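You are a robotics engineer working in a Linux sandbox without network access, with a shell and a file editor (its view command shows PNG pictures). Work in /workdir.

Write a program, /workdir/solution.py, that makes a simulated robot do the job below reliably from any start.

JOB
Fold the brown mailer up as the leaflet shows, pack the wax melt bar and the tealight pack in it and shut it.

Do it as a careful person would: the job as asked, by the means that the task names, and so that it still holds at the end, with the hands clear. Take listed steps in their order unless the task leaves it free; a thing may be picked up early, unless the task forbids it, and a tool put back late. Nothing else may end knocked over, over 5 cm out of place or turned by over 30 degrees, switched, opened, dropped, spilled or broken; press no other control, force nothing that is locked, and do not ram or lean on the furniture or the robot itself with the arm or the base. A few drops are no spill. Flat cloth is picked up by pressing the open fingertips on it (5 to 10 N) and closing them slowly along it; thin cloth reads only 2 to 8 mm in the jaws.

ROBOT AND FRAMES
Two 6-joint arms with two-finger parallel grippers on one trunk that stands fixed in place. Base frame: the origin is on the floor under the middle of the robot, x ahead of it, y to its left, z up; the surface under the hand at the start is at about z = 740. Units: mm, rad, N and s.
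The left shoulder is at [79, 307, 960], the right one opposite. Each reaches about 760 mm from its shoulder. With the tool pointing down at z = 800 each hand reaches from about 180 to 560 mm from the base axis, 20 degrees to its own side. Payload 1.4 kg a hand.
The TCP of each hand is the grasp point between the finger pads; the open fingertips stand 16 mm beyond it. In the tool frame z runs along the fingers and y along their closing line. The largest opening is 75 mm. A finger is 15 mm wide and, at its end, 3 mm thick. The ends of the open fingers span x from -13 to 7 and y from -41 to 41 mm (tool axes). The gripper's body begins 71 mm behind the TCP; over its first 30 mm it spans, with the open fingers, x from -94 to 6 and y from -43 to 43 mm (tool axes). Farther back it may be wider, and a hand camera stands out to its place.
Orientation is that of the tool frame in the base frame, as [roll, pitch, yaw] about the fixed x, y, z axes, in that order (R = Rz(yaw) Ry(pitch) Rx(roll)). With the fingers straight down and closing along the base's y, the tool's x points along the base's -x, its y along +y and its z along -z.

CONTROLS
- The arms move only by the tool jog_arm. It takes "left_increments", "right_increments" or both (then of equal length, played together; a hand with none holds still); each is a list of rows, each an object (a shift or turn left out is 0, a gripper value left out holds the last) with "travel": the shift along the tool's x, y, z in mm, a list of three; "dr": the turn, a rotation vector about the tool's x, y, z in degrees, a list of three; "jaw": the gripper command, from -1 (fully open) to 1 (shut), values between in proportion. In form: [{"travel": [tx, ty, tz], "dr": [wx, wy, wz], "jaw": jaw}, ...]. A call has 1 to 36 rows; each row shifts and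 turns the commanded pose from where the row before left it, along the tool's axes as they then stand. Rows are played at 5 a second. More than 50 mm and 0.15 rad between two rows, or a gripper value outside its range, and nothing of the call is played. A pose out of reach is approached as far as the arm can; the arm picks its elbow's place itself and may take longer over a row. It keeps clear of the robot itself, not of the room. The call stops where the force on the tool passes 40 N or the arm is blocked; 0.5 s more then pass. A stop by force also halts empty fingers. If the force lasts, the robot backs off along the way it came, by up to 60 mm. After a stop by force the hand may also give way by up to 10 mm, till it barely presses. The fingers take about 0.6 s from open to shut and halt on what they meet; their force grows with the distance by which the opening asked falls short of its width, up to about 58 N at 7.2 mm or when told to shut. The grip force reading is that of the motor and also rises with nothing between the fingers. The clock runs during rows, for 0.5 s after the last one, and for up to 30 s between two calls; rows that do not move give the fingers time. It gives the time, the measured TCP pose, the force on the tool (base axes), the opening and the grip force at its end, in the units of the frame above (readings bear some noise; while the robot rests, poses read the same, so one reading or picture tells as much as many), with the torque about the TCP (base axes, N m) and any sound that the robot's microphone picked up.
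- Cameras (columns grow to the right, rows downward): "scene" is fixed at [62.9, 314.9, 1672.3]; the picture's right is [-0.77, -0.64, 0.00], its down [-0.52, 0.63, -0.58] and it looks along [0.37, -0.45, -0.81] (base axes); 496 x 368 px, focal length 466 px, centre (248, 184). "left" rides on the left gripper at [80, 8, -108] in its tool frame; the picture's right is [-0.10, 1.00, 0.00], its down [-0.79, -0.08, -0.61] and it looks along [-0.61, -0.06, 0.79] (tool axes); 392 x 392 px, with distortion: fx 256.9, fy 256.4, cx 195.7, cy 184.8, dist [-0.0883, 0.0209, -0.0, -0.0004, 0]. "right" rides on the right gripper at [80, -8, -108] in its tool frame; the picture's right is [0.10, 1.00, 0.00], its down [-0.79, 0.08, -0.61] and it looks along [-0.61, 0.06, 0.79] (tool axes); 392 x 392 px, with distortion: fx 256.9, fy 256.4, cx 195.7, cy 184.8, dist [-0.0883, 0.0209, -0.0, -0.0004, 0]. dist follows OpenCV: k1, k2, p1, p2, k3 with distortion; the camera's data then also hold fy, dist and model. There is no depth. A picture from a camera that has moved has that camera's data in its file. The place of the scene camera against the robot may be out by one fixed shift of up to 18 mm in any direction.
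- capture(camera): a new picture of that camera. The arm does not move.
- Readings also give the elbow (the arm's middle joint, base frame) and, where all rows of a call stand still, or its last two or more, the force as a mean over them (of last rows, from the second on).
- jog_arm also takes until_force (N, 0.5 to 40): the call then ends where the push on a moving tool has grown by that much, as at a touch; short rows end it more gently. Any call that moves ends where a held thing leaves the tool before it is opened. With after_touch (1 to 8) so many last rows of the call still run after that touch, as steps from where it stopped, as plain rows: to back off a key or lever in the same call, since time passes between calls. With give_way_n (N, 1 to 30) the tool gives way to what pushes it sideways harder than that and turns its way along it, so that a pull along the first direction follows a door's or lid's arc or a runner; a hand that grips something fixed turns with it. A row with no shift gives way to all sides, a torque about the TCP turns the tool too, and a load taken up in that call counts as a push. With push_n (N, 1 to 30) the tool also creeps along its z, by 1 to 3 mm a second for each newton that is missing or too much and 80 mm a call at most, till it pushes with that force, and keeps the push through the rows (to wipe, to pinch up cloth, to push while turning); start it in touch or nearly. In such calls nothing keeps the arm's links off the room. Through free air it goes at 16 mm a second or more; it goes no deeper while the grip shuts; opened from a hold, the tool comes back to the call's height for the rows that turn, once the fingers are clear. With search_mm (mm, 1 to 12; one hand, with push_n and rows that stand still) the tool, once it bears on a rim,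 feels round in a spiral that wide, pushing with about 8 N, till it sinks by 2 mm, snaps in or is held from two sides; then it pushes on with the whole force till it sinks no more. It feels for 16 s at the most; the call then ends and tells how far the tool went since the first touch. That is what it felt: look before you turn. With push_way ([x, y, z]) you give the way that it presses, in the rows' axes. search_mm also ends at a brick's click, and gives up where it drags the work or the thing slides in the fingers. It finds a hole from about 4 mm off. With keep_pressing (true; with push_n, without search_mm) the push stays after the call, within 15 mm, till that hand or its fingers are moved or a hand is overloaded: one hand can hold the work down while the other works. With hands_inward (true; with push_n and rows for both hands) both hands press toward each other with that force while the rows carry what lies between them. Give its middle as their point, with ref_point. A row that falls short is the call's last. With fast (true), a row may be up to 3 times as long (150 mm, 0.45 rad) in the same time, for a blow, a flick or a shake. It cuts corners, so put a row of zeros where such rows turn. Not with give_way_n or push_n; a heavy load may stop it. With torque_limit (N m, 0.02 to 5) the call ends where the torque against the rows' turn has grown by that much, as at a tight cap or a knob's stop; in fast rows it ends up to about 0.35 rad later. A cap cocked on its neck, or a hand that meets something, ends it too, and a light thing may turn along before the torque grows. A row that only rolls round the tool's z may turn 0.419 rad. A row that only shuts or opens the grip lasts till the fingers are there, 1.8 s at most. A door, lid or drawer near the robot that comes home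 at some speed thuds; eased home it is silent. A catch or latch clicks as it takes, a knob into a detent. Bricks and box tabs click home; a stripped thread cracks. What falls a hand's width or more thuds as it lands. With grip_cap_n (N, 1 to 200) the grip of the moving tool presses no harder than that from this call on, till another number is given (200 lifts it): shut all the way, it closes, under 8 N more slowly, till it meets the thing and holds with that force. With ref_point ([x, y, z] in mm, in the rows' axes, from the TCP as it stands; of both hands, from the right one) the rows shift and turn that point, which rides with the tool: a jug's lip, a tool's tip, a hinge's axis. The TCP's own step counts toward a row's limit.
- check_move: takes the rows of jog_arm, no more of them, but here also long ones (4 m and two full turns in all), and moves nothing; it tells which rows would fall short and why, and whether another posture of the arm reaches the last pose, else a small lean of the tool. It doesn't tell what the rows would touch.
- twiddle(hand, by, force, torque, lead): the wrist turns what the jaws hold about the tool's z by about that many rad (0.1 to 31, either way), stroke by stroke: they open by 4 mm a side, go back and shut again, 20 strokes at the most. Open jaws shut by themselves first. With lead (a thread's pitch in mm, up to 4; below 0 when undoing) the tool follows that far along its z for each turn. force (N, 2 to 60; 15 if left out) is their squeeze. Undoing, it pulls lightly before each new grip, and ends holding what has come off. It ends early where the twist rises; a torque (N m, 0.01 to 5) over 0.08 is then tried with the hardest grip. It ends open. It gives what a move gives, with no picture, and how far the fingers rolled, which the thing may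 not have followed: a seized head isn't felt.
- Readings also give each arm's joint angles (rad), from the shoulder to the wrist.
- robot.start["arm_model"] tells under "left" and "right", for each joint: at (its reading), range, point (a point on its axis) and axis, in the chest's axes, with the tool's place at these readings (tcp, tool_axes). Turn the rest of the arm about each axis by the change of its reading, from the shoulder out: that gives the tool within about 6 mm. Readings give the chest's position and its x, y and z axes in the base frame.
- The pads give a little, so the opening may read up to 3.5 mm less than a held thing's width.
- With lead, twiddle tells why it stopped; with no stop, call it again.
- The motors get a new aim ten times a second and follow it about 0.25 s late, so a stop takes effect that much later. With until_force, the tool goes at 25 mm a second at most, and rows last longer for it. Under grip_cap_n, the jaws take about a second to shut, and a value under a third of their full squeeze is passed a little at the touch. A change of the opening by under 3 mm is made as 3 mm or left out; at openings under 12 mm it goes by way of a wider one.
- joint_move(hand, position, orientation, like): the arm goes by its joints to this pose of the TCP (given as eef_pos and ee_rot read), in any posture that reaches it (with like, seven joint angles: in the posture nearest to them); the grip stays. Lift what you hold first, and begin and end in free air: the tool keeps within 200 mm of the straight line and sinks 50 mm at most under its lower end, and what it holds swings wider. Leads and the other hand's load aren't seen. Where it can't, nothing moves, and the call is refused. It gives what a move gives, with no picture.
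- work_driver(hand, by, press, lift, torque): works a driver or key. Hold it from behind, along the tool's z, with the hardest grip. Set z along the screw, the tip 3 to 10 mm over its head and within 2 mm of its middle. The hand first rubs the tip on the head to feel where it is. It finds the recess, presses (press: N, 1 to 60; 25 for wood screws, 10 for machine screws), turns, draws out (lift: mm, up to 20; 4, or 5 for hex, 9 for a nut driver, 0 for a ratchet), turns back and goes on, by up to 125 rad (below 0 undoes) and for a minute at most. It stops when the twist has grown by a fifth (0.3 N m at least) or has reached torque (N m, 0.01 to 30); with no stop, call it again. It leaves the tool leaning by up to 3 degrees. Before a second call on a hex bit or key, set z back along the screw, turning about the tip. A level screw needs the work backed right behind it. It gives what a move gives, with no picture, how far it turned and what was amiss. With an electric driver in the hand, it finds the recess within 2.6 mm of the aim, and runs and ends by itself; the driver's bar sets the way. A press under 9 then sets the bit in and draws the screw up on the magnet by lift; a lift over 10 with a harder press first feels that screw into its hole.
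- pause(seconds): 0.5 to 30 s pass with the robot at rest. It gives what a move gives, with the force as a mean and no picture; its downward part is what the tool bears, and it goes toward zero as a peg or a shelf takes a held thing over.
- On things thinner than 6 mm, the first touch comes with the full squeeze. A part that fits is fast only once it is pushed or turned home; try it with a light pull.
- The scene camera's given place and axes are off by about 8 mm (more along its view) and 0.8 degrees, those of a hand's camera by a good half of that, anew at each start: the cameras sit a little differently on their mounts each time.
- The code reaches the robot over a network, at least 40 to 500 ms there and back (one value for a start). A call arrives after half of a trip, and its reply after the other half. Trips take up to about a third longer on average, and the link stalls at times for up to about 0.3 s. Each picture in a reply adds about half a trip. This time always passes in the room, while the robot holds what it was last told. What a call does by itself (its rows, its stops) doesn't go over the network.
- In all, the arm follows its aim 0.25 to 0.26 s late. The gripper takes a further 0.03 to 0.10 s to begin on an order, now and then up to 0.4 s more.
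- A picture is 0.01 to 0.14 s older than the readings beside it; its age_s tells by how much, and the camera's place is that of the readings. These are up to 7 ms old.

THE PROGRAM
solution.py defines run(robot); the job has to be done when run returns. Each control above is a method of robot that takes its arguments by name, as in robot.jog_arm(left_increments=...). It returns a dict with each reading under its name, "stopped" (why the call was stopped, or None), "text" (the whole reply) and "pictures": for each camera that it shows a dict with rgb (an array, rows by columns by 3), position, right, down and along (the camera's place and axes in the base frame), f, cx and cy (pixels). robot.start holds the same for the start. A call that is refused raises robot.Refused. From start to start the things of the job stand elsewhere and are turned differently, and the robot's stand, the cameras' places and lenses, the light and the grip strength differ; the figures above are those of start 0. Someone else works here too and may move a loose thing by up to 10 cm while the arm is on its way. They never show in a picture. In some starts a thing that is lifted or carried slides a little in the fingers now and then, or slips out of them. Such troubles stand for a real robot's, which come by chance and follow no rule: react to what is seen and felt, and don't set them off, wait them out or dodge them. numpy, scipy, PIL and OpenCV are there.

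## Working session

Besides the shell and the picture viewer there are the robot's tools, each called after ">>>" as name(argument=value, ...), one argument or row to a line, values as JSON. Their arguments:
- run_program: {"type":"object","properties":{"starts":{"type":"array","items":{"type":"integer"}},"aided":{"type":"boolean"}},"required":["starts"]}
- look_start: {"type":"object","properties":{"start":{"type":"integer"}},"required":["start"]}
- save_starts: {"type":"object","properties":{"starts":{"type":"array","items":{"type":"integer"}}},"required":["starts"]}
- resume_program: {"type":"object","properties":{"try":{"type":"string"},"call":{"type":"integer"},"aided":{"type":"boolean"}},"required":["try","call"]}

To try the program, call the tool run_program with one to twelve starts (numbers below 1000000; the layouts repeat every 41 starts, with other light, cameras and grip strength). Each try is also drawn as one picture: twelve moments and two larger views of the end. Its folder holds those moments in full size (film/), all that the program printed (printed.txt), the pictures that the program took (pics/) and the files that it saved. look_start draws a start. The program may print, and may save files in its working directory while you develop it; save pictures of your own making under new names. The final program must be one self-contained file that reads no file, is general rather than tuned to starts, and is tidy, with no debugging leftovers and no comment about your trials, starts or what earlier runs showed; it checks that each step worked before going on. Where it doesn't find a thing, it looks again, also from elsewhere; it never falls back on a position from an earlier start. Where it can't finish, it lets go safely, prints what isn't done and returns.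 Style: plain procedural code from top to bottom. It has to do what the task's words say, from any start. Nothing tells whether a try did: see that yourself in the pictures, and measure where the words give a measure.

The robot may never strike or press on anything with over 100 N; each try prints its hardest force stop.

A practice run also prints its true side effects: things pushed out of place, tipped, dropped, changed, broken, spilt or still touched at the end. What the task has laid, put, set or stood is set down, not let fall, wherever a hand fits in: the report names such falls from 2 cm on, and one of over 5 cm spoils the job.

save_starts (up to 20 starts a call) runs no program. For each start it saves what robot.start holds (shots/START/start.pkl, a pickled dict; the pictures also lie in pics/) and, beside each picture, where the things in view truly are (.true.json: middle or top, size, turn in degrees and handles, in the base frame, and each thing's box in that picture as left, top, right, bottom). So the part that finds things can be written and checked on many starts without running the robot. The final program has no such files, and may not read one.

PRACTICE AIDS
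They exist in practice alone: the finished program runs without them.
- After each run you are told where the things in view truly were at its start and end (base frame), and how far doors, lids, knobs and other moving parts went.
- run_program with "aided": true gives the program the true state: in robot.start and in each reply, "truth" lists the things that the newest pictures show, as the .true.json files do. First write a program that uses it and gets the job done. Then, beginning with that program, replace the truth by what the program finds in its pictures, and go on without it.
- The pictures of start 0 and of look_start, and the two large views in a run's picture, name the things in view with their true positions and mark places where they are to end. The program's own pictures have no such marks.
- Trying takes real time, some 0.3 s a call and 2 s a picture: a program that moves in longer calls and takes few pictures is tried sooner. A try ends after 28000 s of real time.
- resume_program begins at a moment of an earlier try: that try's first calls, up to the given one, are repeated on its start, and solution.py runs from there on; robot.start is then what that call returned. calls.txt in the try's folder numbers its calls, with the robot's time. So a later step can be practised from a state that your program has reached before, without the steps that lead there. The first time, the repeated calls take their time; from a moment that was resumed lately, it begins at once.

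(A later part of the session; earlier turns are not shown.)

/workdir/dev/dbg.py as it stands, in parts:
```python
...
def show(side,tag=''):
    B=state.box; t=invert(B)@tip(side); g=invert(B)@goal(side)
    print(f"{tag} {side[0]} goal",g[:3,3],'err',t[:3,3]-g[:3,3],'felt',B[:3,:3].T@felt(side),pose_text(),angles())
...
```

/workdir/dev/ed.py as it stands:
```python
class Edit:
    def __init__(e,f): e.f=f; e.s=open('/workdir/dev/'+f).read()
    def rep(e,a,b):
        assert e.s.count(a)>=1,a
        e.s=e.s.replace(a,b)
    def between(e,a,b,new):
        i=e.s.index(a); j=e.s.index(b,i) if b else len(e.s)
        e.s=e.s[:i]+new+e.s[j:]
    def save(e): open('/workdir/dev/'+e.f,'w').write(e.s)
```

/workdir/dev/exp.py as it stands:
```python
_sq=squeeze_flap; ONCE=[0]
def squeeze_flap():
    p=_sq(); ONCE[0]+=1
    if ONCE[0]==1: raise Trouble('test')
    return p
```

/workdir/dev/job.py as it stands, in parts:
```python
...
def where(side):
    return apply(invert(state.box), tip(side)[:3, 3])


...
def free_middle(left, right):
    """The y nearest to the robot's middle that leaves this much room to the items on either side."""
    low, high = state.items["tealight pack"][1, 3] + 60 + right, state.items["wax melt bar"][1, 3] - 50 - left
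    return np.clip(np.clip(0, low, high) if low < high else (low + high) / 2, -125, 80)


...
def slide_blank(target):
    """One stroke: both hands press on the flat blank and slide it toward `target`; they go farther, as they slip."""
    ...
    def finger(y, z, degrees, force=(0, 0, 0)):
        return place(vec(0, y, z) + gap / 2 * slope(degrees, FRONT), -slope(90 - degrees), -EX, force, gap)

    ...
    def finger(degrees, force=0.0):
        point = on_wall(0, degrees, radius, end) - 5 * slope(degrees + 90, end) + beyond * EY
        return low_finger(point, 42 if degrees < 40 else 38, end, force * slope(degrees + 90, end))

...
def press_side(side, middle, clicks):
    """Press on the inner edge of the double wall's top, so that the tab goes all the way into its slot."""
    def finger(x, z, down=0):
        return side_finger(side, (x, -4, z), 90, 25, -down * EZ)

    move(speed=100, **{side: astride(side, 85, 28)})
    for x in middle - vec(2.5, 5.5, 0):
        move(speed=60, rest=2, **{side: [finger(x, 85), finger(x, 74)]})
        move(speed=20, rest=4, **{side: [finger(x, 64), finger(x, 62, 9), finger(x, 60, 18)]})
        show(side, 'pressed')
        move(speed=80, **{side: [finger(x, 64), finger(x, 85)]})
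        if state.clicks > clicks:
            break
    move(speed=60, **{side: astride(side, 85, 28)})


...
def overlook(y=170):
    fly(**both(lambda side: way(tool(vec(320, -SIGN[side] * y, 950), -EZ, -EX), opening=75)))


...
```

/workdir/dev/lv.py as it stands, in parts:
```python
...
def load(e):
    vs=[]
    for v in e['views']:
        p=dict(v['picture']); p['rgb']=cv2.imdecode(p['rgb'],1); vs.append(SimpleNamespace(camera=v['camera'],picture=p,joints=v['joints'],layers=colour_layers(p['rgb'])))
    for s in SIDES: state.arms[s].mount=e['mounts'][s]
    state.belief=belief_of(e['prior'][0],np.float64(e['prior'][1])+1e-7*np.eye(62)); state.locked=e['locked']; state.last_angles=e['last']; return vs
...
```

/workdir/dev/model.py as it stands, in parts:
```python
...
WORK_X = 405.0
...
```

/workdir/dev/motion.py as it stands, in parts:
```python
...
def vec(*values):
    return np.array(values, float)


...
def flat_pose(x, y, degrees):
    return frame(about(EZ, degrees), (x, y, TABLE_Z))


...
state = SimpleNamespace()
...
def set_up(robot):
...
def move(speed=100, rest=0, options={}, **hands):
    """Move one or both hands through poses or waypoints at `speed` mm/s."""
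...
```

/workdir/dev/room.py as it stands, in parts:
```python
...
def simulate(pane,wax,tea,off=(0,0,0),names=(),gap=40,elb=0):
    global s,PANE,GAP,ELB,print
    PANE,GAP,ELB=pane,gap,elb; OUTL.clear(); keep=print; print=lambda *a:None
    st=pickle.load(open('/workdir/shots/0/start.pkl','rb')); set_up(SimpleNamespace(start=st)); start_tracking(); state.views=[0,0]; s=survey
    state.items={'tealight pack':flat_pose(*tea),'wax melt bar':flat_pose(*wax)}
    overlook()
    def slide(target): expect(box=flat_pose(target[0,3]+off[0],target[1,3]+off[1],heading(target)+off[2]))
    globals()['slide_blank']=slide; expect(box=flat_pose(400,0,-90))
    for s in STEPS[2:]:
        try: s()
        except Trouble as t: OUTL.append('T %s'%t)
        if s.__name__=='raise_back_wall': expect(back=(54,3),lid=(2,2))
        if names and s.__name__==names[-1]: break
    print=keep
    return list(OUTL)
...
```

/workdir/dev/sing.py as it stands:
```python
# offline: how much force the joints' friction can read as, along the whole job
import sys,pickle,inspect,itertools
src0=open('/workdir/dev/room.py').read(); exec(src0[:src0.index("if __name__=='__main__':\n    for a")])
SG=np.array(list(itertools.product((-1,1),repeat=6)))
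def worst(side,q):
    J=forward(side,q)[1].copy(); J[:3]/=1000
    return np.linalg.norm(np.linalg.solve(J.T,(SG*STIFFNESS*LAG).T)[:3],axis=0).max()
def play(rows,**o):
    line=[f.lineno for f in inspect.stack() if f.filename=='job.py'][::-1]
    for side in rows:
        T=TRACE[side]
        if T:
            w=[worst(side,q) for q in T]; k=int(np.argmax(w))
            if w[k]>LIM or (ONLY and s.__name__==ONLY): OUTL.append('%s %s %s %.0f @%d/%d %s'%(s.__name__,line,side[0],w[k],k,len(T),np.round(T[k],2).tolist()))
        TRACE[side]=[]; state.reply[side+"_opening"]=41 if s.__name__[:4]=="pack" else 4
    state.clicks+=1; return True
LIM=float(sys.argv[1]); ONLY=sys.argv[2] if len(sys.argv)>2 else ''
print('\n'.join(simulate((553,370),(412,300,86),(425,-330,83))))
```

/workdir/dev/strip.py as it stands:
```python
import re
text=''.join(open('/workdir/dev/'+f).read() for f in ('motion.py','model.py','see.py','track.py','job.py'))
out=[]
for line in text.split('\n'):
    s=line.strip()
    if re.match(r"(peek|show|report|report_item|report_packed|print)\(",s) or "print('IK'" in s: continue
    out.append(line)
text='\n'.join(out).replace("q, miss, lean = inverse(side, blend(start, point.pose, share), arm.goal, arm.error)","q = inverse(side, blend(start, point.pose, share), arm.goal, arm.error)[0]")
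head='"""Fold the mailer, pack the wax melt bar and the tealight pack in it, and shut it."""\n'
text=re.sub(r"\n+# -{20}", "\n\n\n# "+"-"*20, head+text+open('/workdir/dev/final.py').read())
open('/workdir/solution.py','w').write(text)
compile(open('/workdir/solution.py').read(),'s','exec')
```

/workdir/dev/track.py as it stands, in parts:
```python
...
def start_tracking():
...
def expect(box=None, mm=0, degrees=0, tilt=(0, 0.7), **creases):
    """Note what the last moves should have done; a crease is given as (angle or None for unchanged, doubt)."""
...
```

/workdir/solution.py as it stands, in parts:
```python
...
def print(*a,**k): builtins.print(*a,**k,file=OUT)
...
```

```bash
cd /workdir; cat runs/110_start49/dev.txt
```

```text
shut_lid 749 c356
  L0 c359 q0.50 [393 -23 y-86] back=91 flap=58 front=90 lbe=90 lfe=89 li=87 llw=103 lo=90 lt=93 lid=24 rbe=90 rfe=89 ri=85 rlw=99 ro=90 rt=94 | lt~85 li~95 rt~84 ri~93
  L1 c362 q0.61 [393 -23 y-86]  | lt~85 li~95 rt~84 ri~94
  L2 c366 q0.47 [384 -24 y-86]  | d[8 -5 -1] | lt~85 li~95 rt~84 ri~94
  L3 c370 q0.64 [383 -24 y-86] flap=109 lid=44 | d[8 -7 -2] | lt~85 li~95 rt~84
 r goal [ -3.2  -8.2 106.7] err [4.  0.4 0.3] felt [-1.   2.6 -2.2] [383 -24 y-86] 
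 l goal [-2.2 56.7 42.4] err [2.1 4.2 8.7] felt [ 0.7 -2.9 -0.9] [383 -24 y-86] 
  L4 c373 q0.64 [383 -24 y-86] flap=115 | d[7 -7 -2] | lt~85 li~95 rt~84
 r goal [  0.1  -7.6 106.7] err [2.5 2.7 0.2] felt [-0.4  4.4 -2.6] [383 -24 y-86] 
 l goal [-2.4 56.5 41.8] err [0.1 4.  7.4] felt [ 0.2 -4.4 -1.9] [383 -24 y-86] 
TROUBLE test
IK left miss 0 lean 6 [0.19, 1.19, 0.68, 1.41, 0.69, 0.16]
IK left miss 7 lean 13 [0.16, 0.98, 0.68, 1.5, 0.87, 0.13]
  L5 c386 q0.54* [369 -29 y-82] flap=67 lid=26 | d[5 -7 -0] | flap~113 lt~85 li~95 rt~84
shut_lid 798 c386
  L6 c389 q0.55 [369 -29 y-82]  | d[5 -6 -1] | lt~85 li~95 rt~84 ri~94
  L7 c392 q0.67 [369 -29 y-82]  | lt~85 li~95 rt~84 ri~94
  L8 c396 q0.60 [354 -31 y-80]  | lt~85 li~95 rt~84 ri~94
  L9 c400 q0.65 [356 -30 y-80] flap=109 lid=42 | lt~85 li~95 rt~84
 r goal [  0.  -11.3 108.2] err [3.3 3.6 1.2] felt [-0.6  1.9 -1.5] [356 -30 y-80] 
 l goal [ 2.9 66.  43. ] err [ 1.1 -5.4 -4.9] felt [ 0.2 -1.3 -0.8] [356 -30 y-80] 
  L10 c403 q0.61 [356 -30 y-80] flap=115 | d[7 -6 -1] | lt~85 li~95 rt~84
 r goal [ -1.2  -8.2 107.6] err [ 4.7  3.5 -0. ] felt [-1.3  4.8 -4.6] [356 -30 y-80] 
 l goal [ 2.8 66.1 44.7] err [ 0.8 -6.1 -5.2] felt [-1.5 -2.7  0.3] [356 -30 y-80] 
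  L11 c406 q0.58 [356 -30 y-80] lid=73 | d[7 -5 -1] | flap~100 lt~85 li~95 rt~83 ri~94
 r goal [  1.2 -19.8  73.5] err [ 2.9  1.6 -1. ] felt [1.3 1.4 2.9] [356 -30 y-80] 
 l goal [ 3.6 66.7 43.7] err [ 0.5 -6.2 -4.6] felt [-1.4 -2.8  0.1] [356 -30 y-80] 
    .tucked [353 -31 y-81] flap=95 lid=84
  L12 c410 q0.70 [352 -32 y-81]  | d[7 -4 -1] | lt~85 li~95 rt~83 ri~94
    .pressed [352 -32 y-81] flap=88 lid=92
  L13 c417 q0.55 [352 -32 y-81]  | d[5 -6 -1] | lt~85 li~95 rt~83 ri~94
IK right miss 0 lean 12 [-0.46, 0.27, 1.66, 1.5, 0.7, -2.02]
IK left miss 0 lean 7 [-0.07, 0.54, 1.46, 1.5, 0.73, -0.12]
```

```bash
cd /workdir/dev; : > exp.py; python3 strip.py; awk 'length>130' ../solution.py; wc -l ../solution.py; grep -n "print(\|truth\|open(\|pickle" ../solution.py; cp ../solution.py sol_111.py
```

```text
1876 ../solution.py
1856:            print(f"{step.__name__}: {trouble}")
1874:        print("Not done: " + ", ".join(step.__name__.replace("_", " ") for step in remaining))
1876:        print("The mailer is folded, packed and shut.")
```

>>> run_program(
  starts=[2076,2050,2051,2058,2053,2055,2064,2066,2079,2082,2085,2088],
  aided=false,
)

```text
start 2076: the simulator could not run this start; take another

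start 2050: the simulator could not run this start; take another

start 2051: the simulator could not run this start; take another

start 2058: the simulator could not run this start; take another

start 2053: the simulator could not run this start; take another

start 2055: the simulator could not run this start; take another

start 2064: the simulator could not run this start; take another

start 2066: the simulator could not run this start; take another

start 2079: the simulator could not run this start; take another

start 2082: the simulator could not run this start; take another

start 2085: the simulator could not run this start; take another

start 2088: the simulator could not run this start; take another
```

```bash
cd /workdir; ls -t runs | head -16; cmp solution.py dev/sol_111.py && echo same; df -h /workdir /tmp | cat; du -sh runs; free -m; python3 -c "
import importlib.util,time
t=time.time(); s=importlib.util.spec_from_file_location('s','solution.py'); m=importlib.util.module_from_spec(s); s.loader.exec_module(m); print('imports ok',time.time()-t)"; rm -rf __pycache__
```

```text
111_start2085
111_start2055
111_start2053
111_start2051
111_start2064
111_start2050
111_start2058
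111_start2079
111_start2076
111_start2082
111_start2066
111_start2088
110_start49
109_start49
108_start49
107_start68
same
Filesystem      Size  Used Avail Use% Mounted on
/dev/vda        252G  6.4G   75G   8% /
/dev/vda        252G  6.4G   75G   8% /
4.9G	runs
               total        used        free      shared  buff/cache   available
Mem:            3984         371        3508          13         353        3613
Swap:              0           0           0
imports ok 1.2891416549682617
```

```bash
cd /workdir; ls -la runs/111_start2076 runs/111_start2088; cat runs/111_start2076/*.txt 2>/dev/null | tail -5
```

```text
runs/111_start2076:
total 120
drwxr-xr-x   4 agent agent  4096 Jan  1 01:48 .
drwxr-xr-x 211 agent agent 12288 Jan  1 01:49 ..
drwxr-xr-x   2 agent agent 16384 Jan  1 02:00 .link
drwxr-xr-x   2 agent agent  4096 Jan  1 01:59 pics
-rw-r--r--   1 agent agent     0 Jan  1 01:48 printed.txt
-rw-r--r--   1 agent agent 84199 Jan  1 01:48 solution.py

runs/111_start2088:
total 120
drwxr-xr-x   4 agent agent  4096 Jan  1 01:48 .
drwxr-xr-x 211 agent agent 12288 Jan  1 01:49 ..
drwxr-xr-x   2 agent agent 16384 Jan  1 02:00 .link
drwxr-xr-x   2 agent agent  4096 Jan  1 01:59 pics
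-rw-r--r--   1 agent agent     0 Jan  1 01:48 printed.txt
-rw-r--r--   1 agent agent 84199 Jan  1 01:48 solution.py
```

>>> run_program(
  starts=[2117,2091],
  aided=false,
)

```text
start 2117: the program ran to its end; ended at 798 s after 388 calls; force stops 1, the hardest at 40 N; side effects: none; picture: runs/112_start2117/film.png
truly, at the start (base frame, mm): brown mailer middle [397.0, -144.0, 741.0], turned -41.0 degrees; wax melt bar middle [391.0, 209.0, 749.0], turned -96.0 degrees; brown mailer inside top [399.0, -141.0, 743.0], turned -41.0 degrees; tealight pack middle [392.0, -364.0, 749.0], turned -92.0 degrees; brown mailer left inner wall middle [254.0, -20.0, 741.0], turned to -0.0 degrees (shut 90.0, open 0.0); brown mailer left wall top middle [280.0, -42.0, 741.0], turned to -0.0 degrees (shut 90.0, open 0.0); brown mailer left outer wall middle [306.0, -65.0, 741.0], turned to -0.0 degrees (shut 90.0, open 0.0); brown mailer left back ear middle [369.0, -11.0, 741.0], turned to 0.0 degrees (shut 90.0, open 0.0); brown mailer front wall middle [342.0, -206.0, 741.0], turned to 0.0 degrees (shut 90.0, open 0.0); brown mailer left front ear middle [262.0, -134.0, 741.0], turned to -0.0 degrees (shut 90.0, open 0.0); brown mailer left lid wing middle [429.0, 46.0, 741.0], turned to 0.0 degrees (shut 90.0, open 0.0); brown mailer right front ear middle [424.0, -276.0, 741.0], turned to -0.0 degrees (shut 90.0, open 0.0); brown mailer back wall middle [451.0, -81.0, 741.0], turned to -0.0 degrees (shut 90.0, open 0.0); brown mailer right outer wall middle [487.0, -222.0, 741.0], turned to -0.0 degrees (shut 90.0, open 0.0); brown mailer lid middle [505.0, -19.0, 741.0], turned to -0.0 degrees (shut 90.0, open 0.0); brown mailer right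 wall top middle [513.0, -245.0, 741.0], turned to -0.0 degrees (shut 90.0, open 0.0)
truly, at the end (base frame, mm): brown mailer right wall top middle [403.0, -112.0, 804.0], turned to 93.8 degrees (shut 90.0, open 0.0); brown mailer right outer wall middle [403.0, -116.0, 773.0], turned to 89.6 degrees (shut 90.0, open 0.0); brown mailer right lid wing middle [403.0, -101.0, 779.0], turned to 97.8 degrees (shut 90.0, open 0.0); brown mailer left wall top middle [386.0, 57.0, 804.0], turned to 92.2 degrees (shut 90.0, open 0.0); brown mailer right inner wall middle [402.0, -108.0, 773.0], turned to 85.5 degrees (shut 90.0, open 0.0); brown mailer left outer wall middle [386.0, 61.0, 773.0], turned to 89.6 degrees (shut 90.0, open 0.0); brown mailer lid middle [395.0, -27.0, 802.0], turned to 91.5 degrees (shut 90.0, open 0.0); brown mailer left inner wall middle [386.0, 54.0, 774.0], turned to 87.2 degrees (shut 90.0, open 0.0); brown mailer left lid wing middle [389.0, 44.0, 780.0], turned to 103.1 degrees (shut 90.0, open 0.0); brown mailer front wall middle [343.0, -33.0, 773.0], turned to 89.2 degrees (shut 90.0, open 0.0); brown mailer tuck flap middle [346.0, -32.0, 772.0], turned to 88.1 degrees (shut 90.0, open 0.0); brown mailer back wall middle [445.0, -23.0, 773.0], turned to 91.2 degrees (shut 90.0, open 0.0); lavender pane middle [553.0, 420.0, 807.0], turned -90.0 degrees; heather pane middle [673.0, 420.0, 807.0], turned -90.0 degrees
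truly, parts that move: brown mailer left inner wall turns from 90 (shut) to 0 (open) degrees: -0 at the start, -0 to 110.7 on the way, 87.2 at the end; brown mailer left wall top turns from 90 (shut) to 0 (open) degrees: -0 at the start, -0 to 94.3 on the way, 92.2 at the end; brown mailer left outer wall turns from 90 (shut) to 0 (open) degrees: -0 at the start, -0 to 90.6 on the way, 89.6 at the end; brown mailer left back ear turns from 90 (shut) to 0 (open) degrees: 0 at the start, -5.4 to 138.1 on the way, 89.5 at the end; brown mailer front wall turns from 90 (shut) to 0 (open) degrees: 0 at the start, 0 to 144.5 on the way, 89.2 at the end; brown mailer left front ear turns from 90 (shut) to 0 (open) degrees: -0 at the start, -22 to 138.8 on the way, 89.4 at the end; brown mailer left lid wing turns from 90 (shut) to 0 (open) degrees: 0 at the start, 0 to 172 on the way, 103.1 at the end; brown mailer right front ear turns from 90 (shut) to 0 (open) degrees: -0 at the start, -22 to 149.6 on the way, 89.4 at the end
The mailer is folded, packed and shut.

start 2091: the program ran to its end; ended at 823 s after 389 calls; force stops 0; side effects: none; picture: runs/112_start2091/film.png
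truly, at the start (base frame, mm): brown mailer middle [413.0, -96.0, 741.0], turned -75.0 degrees; wax melt bar middle [420.0, 176.0, 749.0], turned -83.0 degrees; brown mailer inside top [417.0, -95.0, 743.0], turned -75.0 degrees; tealight pack middle [465.0, -420.0, 749.0], turned -99.0 degrees; brown mailer left front ear middle [306.0, -13.0, 741.0], turned to -0.0 degrees (shut 90.0, open 0.0); brown mailer left wall top middle [373.0, 54.0, 741.0], turned to -0.0 degrees (shut 90.0, open 0.0); brown mailer left inner wall middle [364.0, 86.0, 741.0], turned to -0.0 degrees (shut 90.0, open 0.0); brown mailer left outer wall middle [382.0, 20.0, 741.0], turned to -0.0 degrees (shut 90.0, open 0.0); brown mailer front wall middle [333.0, -118.0, 741.0], turned to 0.0 degrees (shut 90.0, open 0.0); brown mailer left back ear middle [464.0, 29.0, 741.0], turned to 0.0 degrees (shut 90.0, open 0.0); brown mailer back wall middle [493.0, -74.0, 741.0], turned to -0.0 degrees (shut 90.0, open 0.0); brown mailer right front ear middle [362.0, -221.0, 741.0], turned to -0.0 degrees (shut 90.0, open 0.0); brown mailer left lid wing middle [546.0, 44.0, 741.0], turned to 0.0 degrees (shut 90.0, open 0.0); brown mailer right outer wall middle [444.0, -212.0, 741.0], turned to -0.0 degrees (shut 90.0, open 0.0); brown mailer lid middle [572.0, -53.0, 741.0], turned to -0.0 degrees (shut 90.0, open 0.0); brown mailer right back ear middle [520.0, -178.0, 741.0], turned to 0.0 degrees (shut 90.0, open 0.0)
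truly, at the end (base frame, mm): brown mailer right wall top middle [412.0, -131.0, 804.0], turned to 93.5 degrees (shut 90.0, open 0.0); brown mailer right lid wing middle [412.0, -119.0, 779.0], turned to 99.0 degrees (shut 90.0, open 0.0); brown mailer right outer wall middle [412.0, -134.0, 773.0], turned to 89.6 degrees (shut 90.0, open 0.0); brown mailer right inner wall middle [412.0, -127.0, 773.0], turned to 85.9 degrees (shut 90.0, open 0.0); brown mailer lid middle [404.0, -46.0, 802.0], turned to 91.5 degrees (shut 90.0, open 0.0); brown mailer left wall top middle [395.0, 39.0, 805.0], turned to 81.6 degrees (shut 90.0, open 0.0); brown mailer front wall middle [352.0, -51.0, 773.0], turned to 89.2 degrees (shut 90.0, open 0.0); brown mailer tuck flap middle [355.0, -51.0, 772.0], turned to 88.1 degrees (shut 90.0, open 0.0); brown mailer left outer wall middle [394.0, 42.0, 773.0], turned to 89.6 degrees (shut 90.0, open 0.0); brown mailer left inner wall middle [395.0, 35.0, 775.0], turned to 97.6 degrees (shut 90.0, open 0.0); brown mailer left lid wing middle [398.0, 25.0, 780.0], turned to 103.2 degrees (shut 90.0, open 0.0); brown mailer back wall middle [454.0, -41.0, 773.0], turned to 91.2 degrees (shut 90.0, open 0.0); lavender pane middle [603.0, 370.0, 807.0], turned -90.0 degrees; heather pane middle [603.0, 495.0, 807.0], turned -90.0 degrees
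truly, parts that move: brown mailer left front ear turns from 90 (shut) to 0 (open) degrees: -0 at the start, -19.3 to 139.3 on the way, 89.5 at the end; brown mailer left wall top turns from 90 (shut) to 0 (open) degrees: -0 at the start, -0.1 to 88.6 on the way, 81.6 at the end; brown mailer left inner wall turns from 90 (shut) to 0 (open) degrees: -0 at the start, -0.1 to 110.5 on the way, 97.6 at the end; brown mailer left outer wall turns from 90 (shut) to 0 (open) degrees: -0 at the start, -0 to 92 on the way, 89.6 at the end; brown mailer front wall turns from 90 (shut) to 0 (open) degrees: 0 at the start, 0 to 143.5 on the way, 89.2 at the end; brown mailer left back ear turns from 90 (shut) to 0 (open) degrees: 0 at the start, -0.8 to 143.4 on the way, 89.5 at the end; brown mailer back wall turns from 90 (shut) to 0 (open) degrees: -0 at the start, -0 to 105.6 on the way, 91.2 at the end; brown mailer right front ear turns from 90 (shut) to 0 (open) degrees: -0 at the start, -19.3 to 153.6 on the way, 89.4 at the end
The mailer is folded, packed and shut.
```

```bash
cd /workdir; for d in runs/107_start*; do echo -n "$d: "; python3 - $d <<'E'
import sys,pickle,re
t=open(sys.argv[1]+'/dev.txt').read()
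out=[]
for k in ('lt','li','rt','ri'):
    m=re.findall(r' %s=(-?\d+)'%k,t); out.append('%s=%s'%(k,m[-1] if m else '-'))
print(*out, 'presses', len(re.findall('^pressed',t,re.M)))
E
done; grep -h -B3 -A1 "^pressed" runs/107_start4[239]/dev.txt | cut -c1-170 | head -60
```

```text
runs/107_start1003: lt=94 li=86 rt=95 ri=86 presses 2
runs/107_start1005: lt=93 li=86 rt=95 ri=85 presses 2
runs/107_start42: lt=94 li=86 rt=95 ri=85 presses 2
runs/107_start43: lt=94 li=86 rt=95 ri=85 presses 2
runs/107_start49: lt=94 li=86 rt=95 ri=86 presses 2
runs/107_start52: lt=93 li=86 rt=95 ri=86 presses 2
runs/107_start53: lt=93 li=86 rt=94 ri=86 presses 2
runs/107_start54: lt=93 li=85 rt=83 ri=96 presses 2
runs/107_start67: lt=- li=- rt=- ri=- presses 0
runs/107_start68: lt=94 li=86 rt=95 ri=85 presses 2
runs/107_start78: lt=94 li=86 rt=94 ri=86 presses 2
runs/107_start82: lt=94 li=86 rt=95 ri=85 presses 2
    .rocked 0 [389 -73 y-88] li=110 lt=70
SOUND heard: click
    .rocked 13 [389 -73 y-88] front=88 li=100 lt=80
pressed l goal [-83.2  -4.   60. ] err [1.5 0.  5.4] felt [  1.7   1.6 -24.7] [389 -73 y-87] li=86 lt=94
close_right_side 576 c232
--
    .rocked 13 [407 -70 y-89] ri=102 rt=78
SOUND heard: click
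    .rocked 16 [406 -71 y-89] ri=99 rt=82
pressed r goal [84.9 -4.  60. ] err [-1.  -2.1  0.6] felt [ -1.4   1.9 -23.4] [406 -71 y-89] ri=85 rt=95
  L30 c281 q0.65 [409 -73 y-89]  | li~92 rt~87 ri~92
--
    .rocked 0 [389 -1 y-88] li=108 lt=72
SOUND heard: click
    .rocked 13 [389 -1 y-88] front=88 li=100 lt=80
pressed l goal [-81.4  -4.   60. ] err [ 2.7 -3.1  4.6] felt [  1.2   3.1 -26.3] [389 -1 y-88] li=86 lt=94
close_right_side 487 c232
--
    .rocked 13 [402 -4 y-90] ri=102 rt=78
SOUND heard: click
    .rocked 16 [402 -4 y-90] ri=100 rt=81
pressed r goal [81. -4. 60.] err [-0.3 -2.1  3.2] felt [ -0.8   2.4 -23.6] [402 -4 y-90] ri=85 rt=95
  L30 c281 q0.69 [403 -5 y-90]  | rt~87 ri~92
--
    .rocked 0 [386 43 y-87] li=106 lt=74
SOUND heard: click
    .rocked 13 [386 43 y-87] front=88 li=100 lt=80
pressed l goal [-83.  -4.  60.] err [ 1.7 -5.   4.7] felt [  0.4   2.7 -26.9] [386 43 y-87] li=86 lt=94
close_right_side 466 c220
--
    .rocked 13 [386 41 y-90] ri=101 rt=80
SOUND heard: click
    .rocked 16 [386 41 y-90] ri=97 rt=84
pressed r goal [84.4 -4.  60. ] err [-2.5 -2.1  0.3] felt [ -1.3   0.9 -21.4] [386 41 y-90] ri=86 rt=95
  L28 c271 q0.69 [400 4 y-90]  | rt~86 ri~92
```

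View /workdir/runs/112_start2091/film.png

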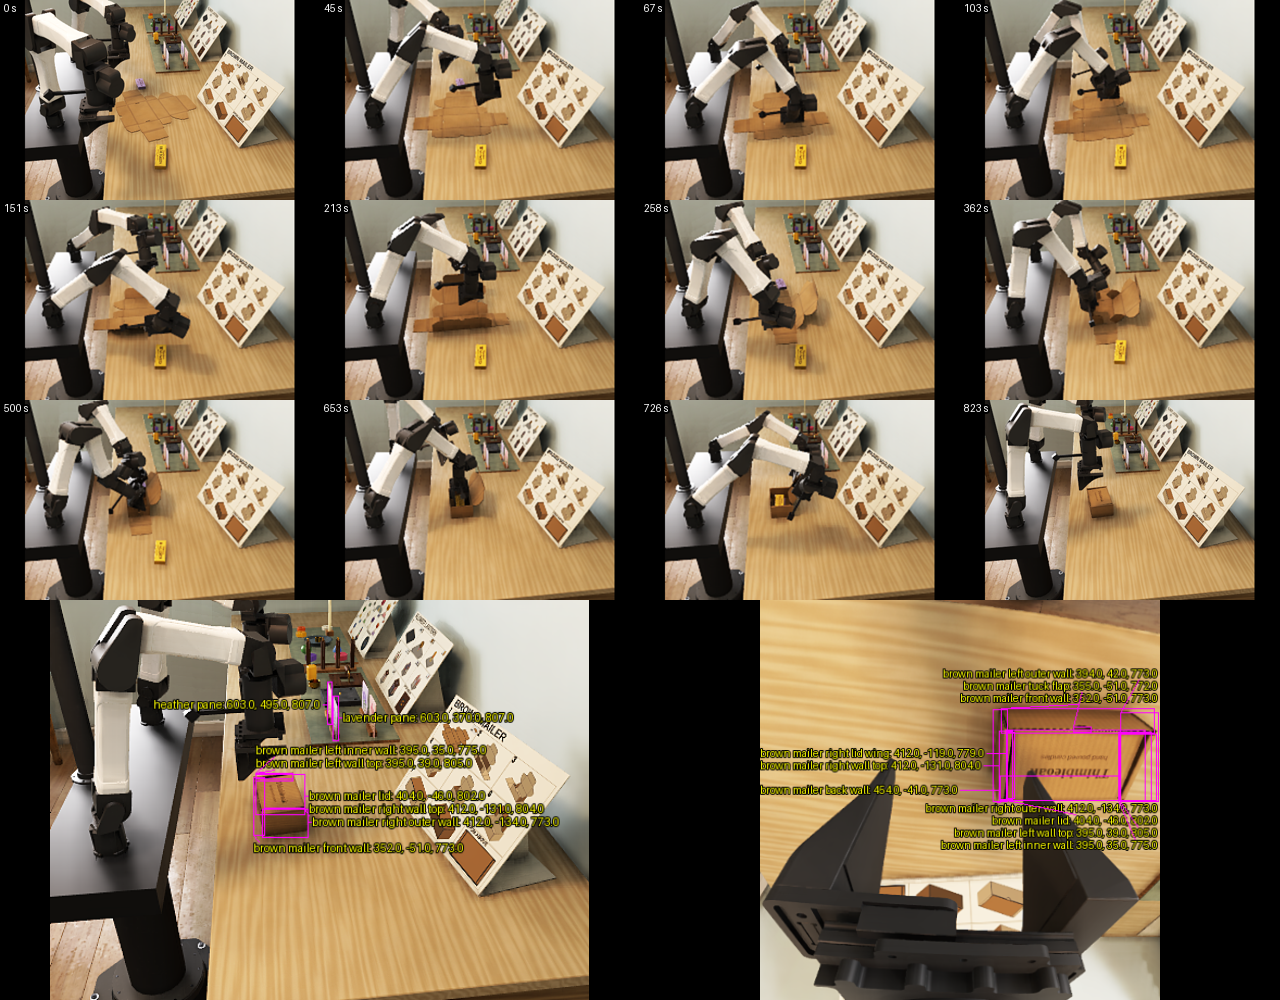

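```bash
cd /workdir; grep -h "^pressed" runs/107_start*/dev.txt | cut -c1-140; grep -h -B8 -A2 "^pressed r" runs/107_start54/dev.txt | cut -c1-170; grep -n "jog_arm\|joint" runs/112_start2117/calls.txt | grep -B3 -A1 joint_move | head -20
```

```text
pressed l goal [-82.9  -4.   60. ] err [ 2.4 -5.1  2.4] felt [  1.5   3.1 -25.8] [394 -1 y-87] front=88 li=86 lt=94
pressed r goal [87.3 -4.  60. ] err [-1.1 -2.   1.7] felt [ -0.9   2.8 -26. ] [392 1 y-89] ri=86 rt=95
pressed l goal [-81.5  -4.   60. ] err [-0.1 -4.   1.7] felt [  1.5   2.4 -24.3] [395 -11 y-89] front=88 li=86 lt=95
pressed r goal [82. -4. 60.] err [-2.1 -1.2  3.3] felt [ -1.3   3.1 -25.8] [409 -10 y-89] ri=85 rt=95
pressed l goal [-83.2  -4.   60. ] err [1.5 0.  5.4] felt [  1.7   1.6 -24.7] [389 -73 y-87] li=86 lt=94
pressed r goal [84.9 -4.  60. ] err [-1.  -2.1  0.6] felt [ -1.4   1.9 -23.4] [406 -71 y-89] ri=85 rt=95
pressed l goal [-81.4  -4.   60. ] err [ 2.7 -3.1  4.6] felt [  1.2   3.1 -26.3] [389 -1 y-88] li=86 lt=94
pressed r goal [81. -4. 60.] err [-0.3 -2.1  3.2] felt [ -0.8   2.4 -23.6] [402 -4 y-90] ri=85 rt=95
pressed l goal [-83.  -4.  60.] err [ 1.7 -5.   4.7] felt [  0.4   2.7 -26.9] [386 43 y-87] li=86 lt=94
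pressed r goal [84.4 -4.  60. ] err [-2.5 -2.1  0.3] felt [ -1.3   0.9 -21.4] [386 41 y-90] ri=86 rt=95
pressed l goal [-81.8  -4.   60. ] err [ 1.8 -6.  -0.4] felt [  0.5   2.  -23.1] [397 1 y-89] li=86 lt=95
pressed r goal [83.4 -4.  60. ] err [-0.4 -3.   3.2] felt [ -1.5   2.2 -24.4] [410 2 y-89] ri=86 rt=95
pressed l goal [-82.  -4.  60.] err [ 2.6 -4.4  2.5] felt [  1.    2.7 -24.8] [389 0 y-89] li=86 lt=95
pressed r goal [83.4 -4.  60. ] err [-1.7 -1.2  5.1] felt [ -1.2   2.2 -25. ] [403 2 y-90] rfe=90 ri=86 rt=94
pressed l goal [-81.8  -4.   60. ] err [ 0.2 -4.   3. ] felt [  1.3   2.5 -24.9] [387 4 y-88] li=85 lt=95
pressed r goal [82.2 -4.  60. ] err [ -8.6 -17.5 -23.8] felt [  2.9  -0.5 -12.3] [402 7 y-89] ri=96 rt=83
pressed l goal [-82.2  -4.   60. ] err [-0.2 -2.1  1.7] felt [  0.8   1.7 -24. ] [394 55 y-86] li=86 lt=94
pressed r goal [82.3 -4.  60. ] err [-2.5  0.6  4.5] felt [ -1.3   2.  -24. ] [396 59 y-87] ri=85 rt=95
pressed l goal [-83.6  -4.   60. ] err [-2.7 -5.   3. ] felt [  1.7   2.5 -26.7] [385 52 y-87] li=86 lt=94
pressed r goal [82. -4. 60.] err [-4.4 -2.9  5.8] felt [ -1.    2.5 -24.6] [398 53 y-89] ri=86 rt=94
pressed l goal [-80.9  -4.   60. ] err [ 4.1 -2.   3.6] felt [  1.4   2.6 -24.8] [391 -47 y-86] li=86 lt=94
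pressed r goal [84. -4. 60.] err [-2.2 -3.2  1.8] felt [ -1.1   2.8 -25.6] [402 -52 y-89] ri=85 rt=95
close_right_side 512 c236
  L28 c246 q0.56 [398 4 y-90] rbe=81 | d[1 -6 -0] | lt~88
    .tipped [398 6 y-90 t8] 
  L29 c254 q0.58 [402 7 y-89] rbe=90 ro=46 | d[0 -8 -0] | lt~88 li~92
    .rolled [402 7 y-89] rfe=90 ri=54 ro=90 rt=99
    .rocked 0 [402 7 y-89] ri=102 rt=78
SOUND heard: click
    .rocked 13 [402 7 y-89] 
pressed r goal [82.2 -4.  60. ] err [ -8.6 -17.5 -23.8] felt [  2.9  -0.5 -12.3] [402 7 y-89] ri=96 rt=83
  L30 c281 q0.72 [402 6 y-89] lt=93 | d[1 -6 0]
pack_wax 608 c281
9:9 27.6 s jog_arm
10:10 30.8 s jog_arm
11:11 33.1 s jog_arm
12:12 33.9 s joint_move
13:13 34.8 s joint_move
16:16 38.3 s jog_arm
```

```bash
cd /workdir/dev; python3 - <<'E'
from ed import Edit
e=Edit('job.py')
e.rep("    for x in middle - vec(2.5, 5.5, 0):\n","    for x in middle - vec(2.5, -0.5, 5.5):\n")
e.rep('''        show(side, 'pressed')
        move(speed=80, **{side: [finger(x, 64), finger(x, 85)]})
        if state.clicks > clicks:
''','''        show(side, 'pressed')
        slid_off = where(side)[2] < 52
        move(speed=80, **{side: [finger(x, 64), finger(x, 85)]})
        if state.clicks > clicks and not slid_off:
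''')
e.save()
E
cat > sing2.py <<'E'
import sys
src1=open('/workdir/dev/sing.py').read(); exec(src1[:src1.index('LIM=')])
LIM=0; ONLY=''
st=pickle.load(open('/workdir/shots/0/start.pkl','rb')); 
for b,w,t in (((397,-144,-41),209,-364),((413,-96,-75),176,-420),((450,124,-66),404,-265)):
    set_up(SimpleNamespace(start=st)); start_tracking(); state.views=[0,0]; s=survey
    state.items={'tealight pack':flat_pose(400,t,90),'wax melt bar':flat_pose(400,w,90)}
    overlook(); expect(box=flat_pose(*b)); OUTL.clear()
    slide_blank(flat_pose(WORK_X, free_middle(232, 230) - 75, 3)); print(b); print('\n'.join(OUTL))
E
python3 sing2.py; sed -n 1,26p ../runs/112_start2117/calls.txt | tr '\n' ';'; grep -c STOP ../runs/107_start*/dev.txt
```

```text
(397, -144, -41)
survey [120] l 21 @6/10 [0.35, 0.98, 1.01, 0.89, 1.31, 0.41]
survey [120] r 12 @0/10 [0.34, 0.21, 1.72, 1.17, 1.53, 0.35]
survey [121] l 19 @0/3 [0.35, 1.07, 1.1, 0.71, 1.31, 0.41]
survey [121] r 11 @0/3 [-0.02, 0.56, 2.08, 0.36, 1.24, 0.03]
survey [129] l 19 @0/12 [0.35, 1.09, 1.11, 0.69, 1.31, 0.41]
survey [129] r 13 @11/12 [0.04, 0.84, 1.6, 0.54, 1.24, 0.09]
survey [132] l 11 @6/7 [0.51, 0.19, 2.0, 0.66, 1.35, 0.57]
survey [132] r 15 @6/7 [0.04, 0.62, 1.38, 0.98, 1.24, 0.09]
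(413, -96, -75)
survey [120] l 16 @6/10 [0.59, 0.85, 1.25, 0.72, 1.38, 0.65]
survey [120] r 12 @0/10 [0.32, 0.23, 1.69, 1.18, 1.53, 0.33]
survey [121] l 15 @0/3 [0.59, 0.96, 1.33, 0.54, 1.38, 0.65]
survey [121] r 12 @0/3 [-0.08, 0.71, 1.8, 0.51, 1.23, -0.04]
survey [129] l 15 @1/8 [0.59, 0.98, 1.34, 0.52, 1.38, 0.65]
survey [129] r 16 @7/8 [-0.08, 0.99, 1.3, 0.73, 1.23, -0.04]
survey [132] l 16 @6/7 [0.88, 0.68, 1.29, 0.82, 1.47, 0.92]
survey [132] r 20 @6/7 [-0.08, 0.82, 1.03, 1.17, 1.23, -0.04]
(450, 124, -66)
survey [120] l 24 @6/10 [0.02, 1.04, 0.9, 1.05, 1.24, 0.07]
survey [120] r 19 @6/10 [0.38, 0.93, 1.12, 0.84, 1.32, 0.44]
survey [121] l 21 @0/3 [0.02, 1.12, 1.0, 0.86, 1.24, 0.07]
survey [121] r 17 @0/3 [0.38, 1.02, 1.2, 0.65, 1.32, 0.44]
survey [129] l 21 @0/12 [0.02, 1.14, 1.01, 0.84, 1.24, 0.07]
survey [129] r 20 @11/12 [0.19, 1.11, 1.06, 0.76, 1.27, 0.24]
survey [132] l 11 @6/7 [0.48, 0.28, 1.88, 0.69, 1.34, 0.54]
survey [132] r 33 @6/7 [0.19, 0.99, 0.72, 1.22, 1.27, 0.24]
1 7.3 s jog_arm;2 7.4 s capture;3 7.6 s capture;4 8.6 s jog_arm;5 8.7 s capture;6 8.9 s capture;7 9.1 s capture;8 26.2 s jog_arm;9 27.6 s jog_arm;10 30.8 s jog_arm;11 33.1 s jog_arm;12 33.9 s joint_move;13 34.8 s joint_move;14 34.9 s capture;15 35.0 s capture;16 38.3 s jog_arm;17 39.8 s jog_arm;18 42.4 s jog_arm;19 44.9 s jog_arm;20 45.0 s capture;21 45.2 s capture;22 48.0 s jog_arm;23 48.1 s capture;24 48.3 s capture;25 50.2 s jog_arm;26 51.8 s jog_arm;../runs/107_start1003/dev.txt:0
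../runs/107_start1005/dev.txt:4
../runs/107_start42/dev.txt:0
../runs/107_start43/dev.txt:0
../runs/107_start49/dev.txt:2
../runs/107_start52/dev.txt:0
../runs/107_start53/dev.txt:0
../runs/107_start54/dev.txt:0
../runs/107_start67/dev.txt:0
../runs/107_start68/dev.txt:0
../runs/107_start78/dev.txt:0
../runs/107_start82/dev.txt:0
```

```bash
cd /workdir/dev; python3 strip.py; awk 'length>130' ../solution.py; grep -n "def press_side" -A16 ../solution.py; cp ../solution.py sol_113.py
```

```text
1370:def press_side(side, middle, clicks):
1371-    """Press on the inner edge of the double wall's top, so that the tab goes all the way into its slot."""
1372-    def finger(x, z, down=0):
1373-        return side_finger(side, (x, -4, z), 90, 25, -down * EZ)
1374-
1375-    move(speed=100, **{side: astride(side, 85, 28)})
1376-    for x in middle - vec(2.5, -0.5, 5.5):
1377-        move(speed=60, rest=2, **{side: [finger(x, 85), finger(x, 74)]})
1378-        move(speed=20, rest=4, **{side: [finger(x, 64), finger(x, 62, 9), finger(x, 60, 18)]})
1379-        slid_off = where(side)[2] < 52
1380-        move(speed=80, **{side: [finger(x, 64), finger(x, 85)]})
1381-        if state.clicks > clicks and not slid_off:
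1382-            break
1383-    move(speed=60, **{side: astride(side, 85, 28)})
1384-
1385-
1386-def close_side(side):
```

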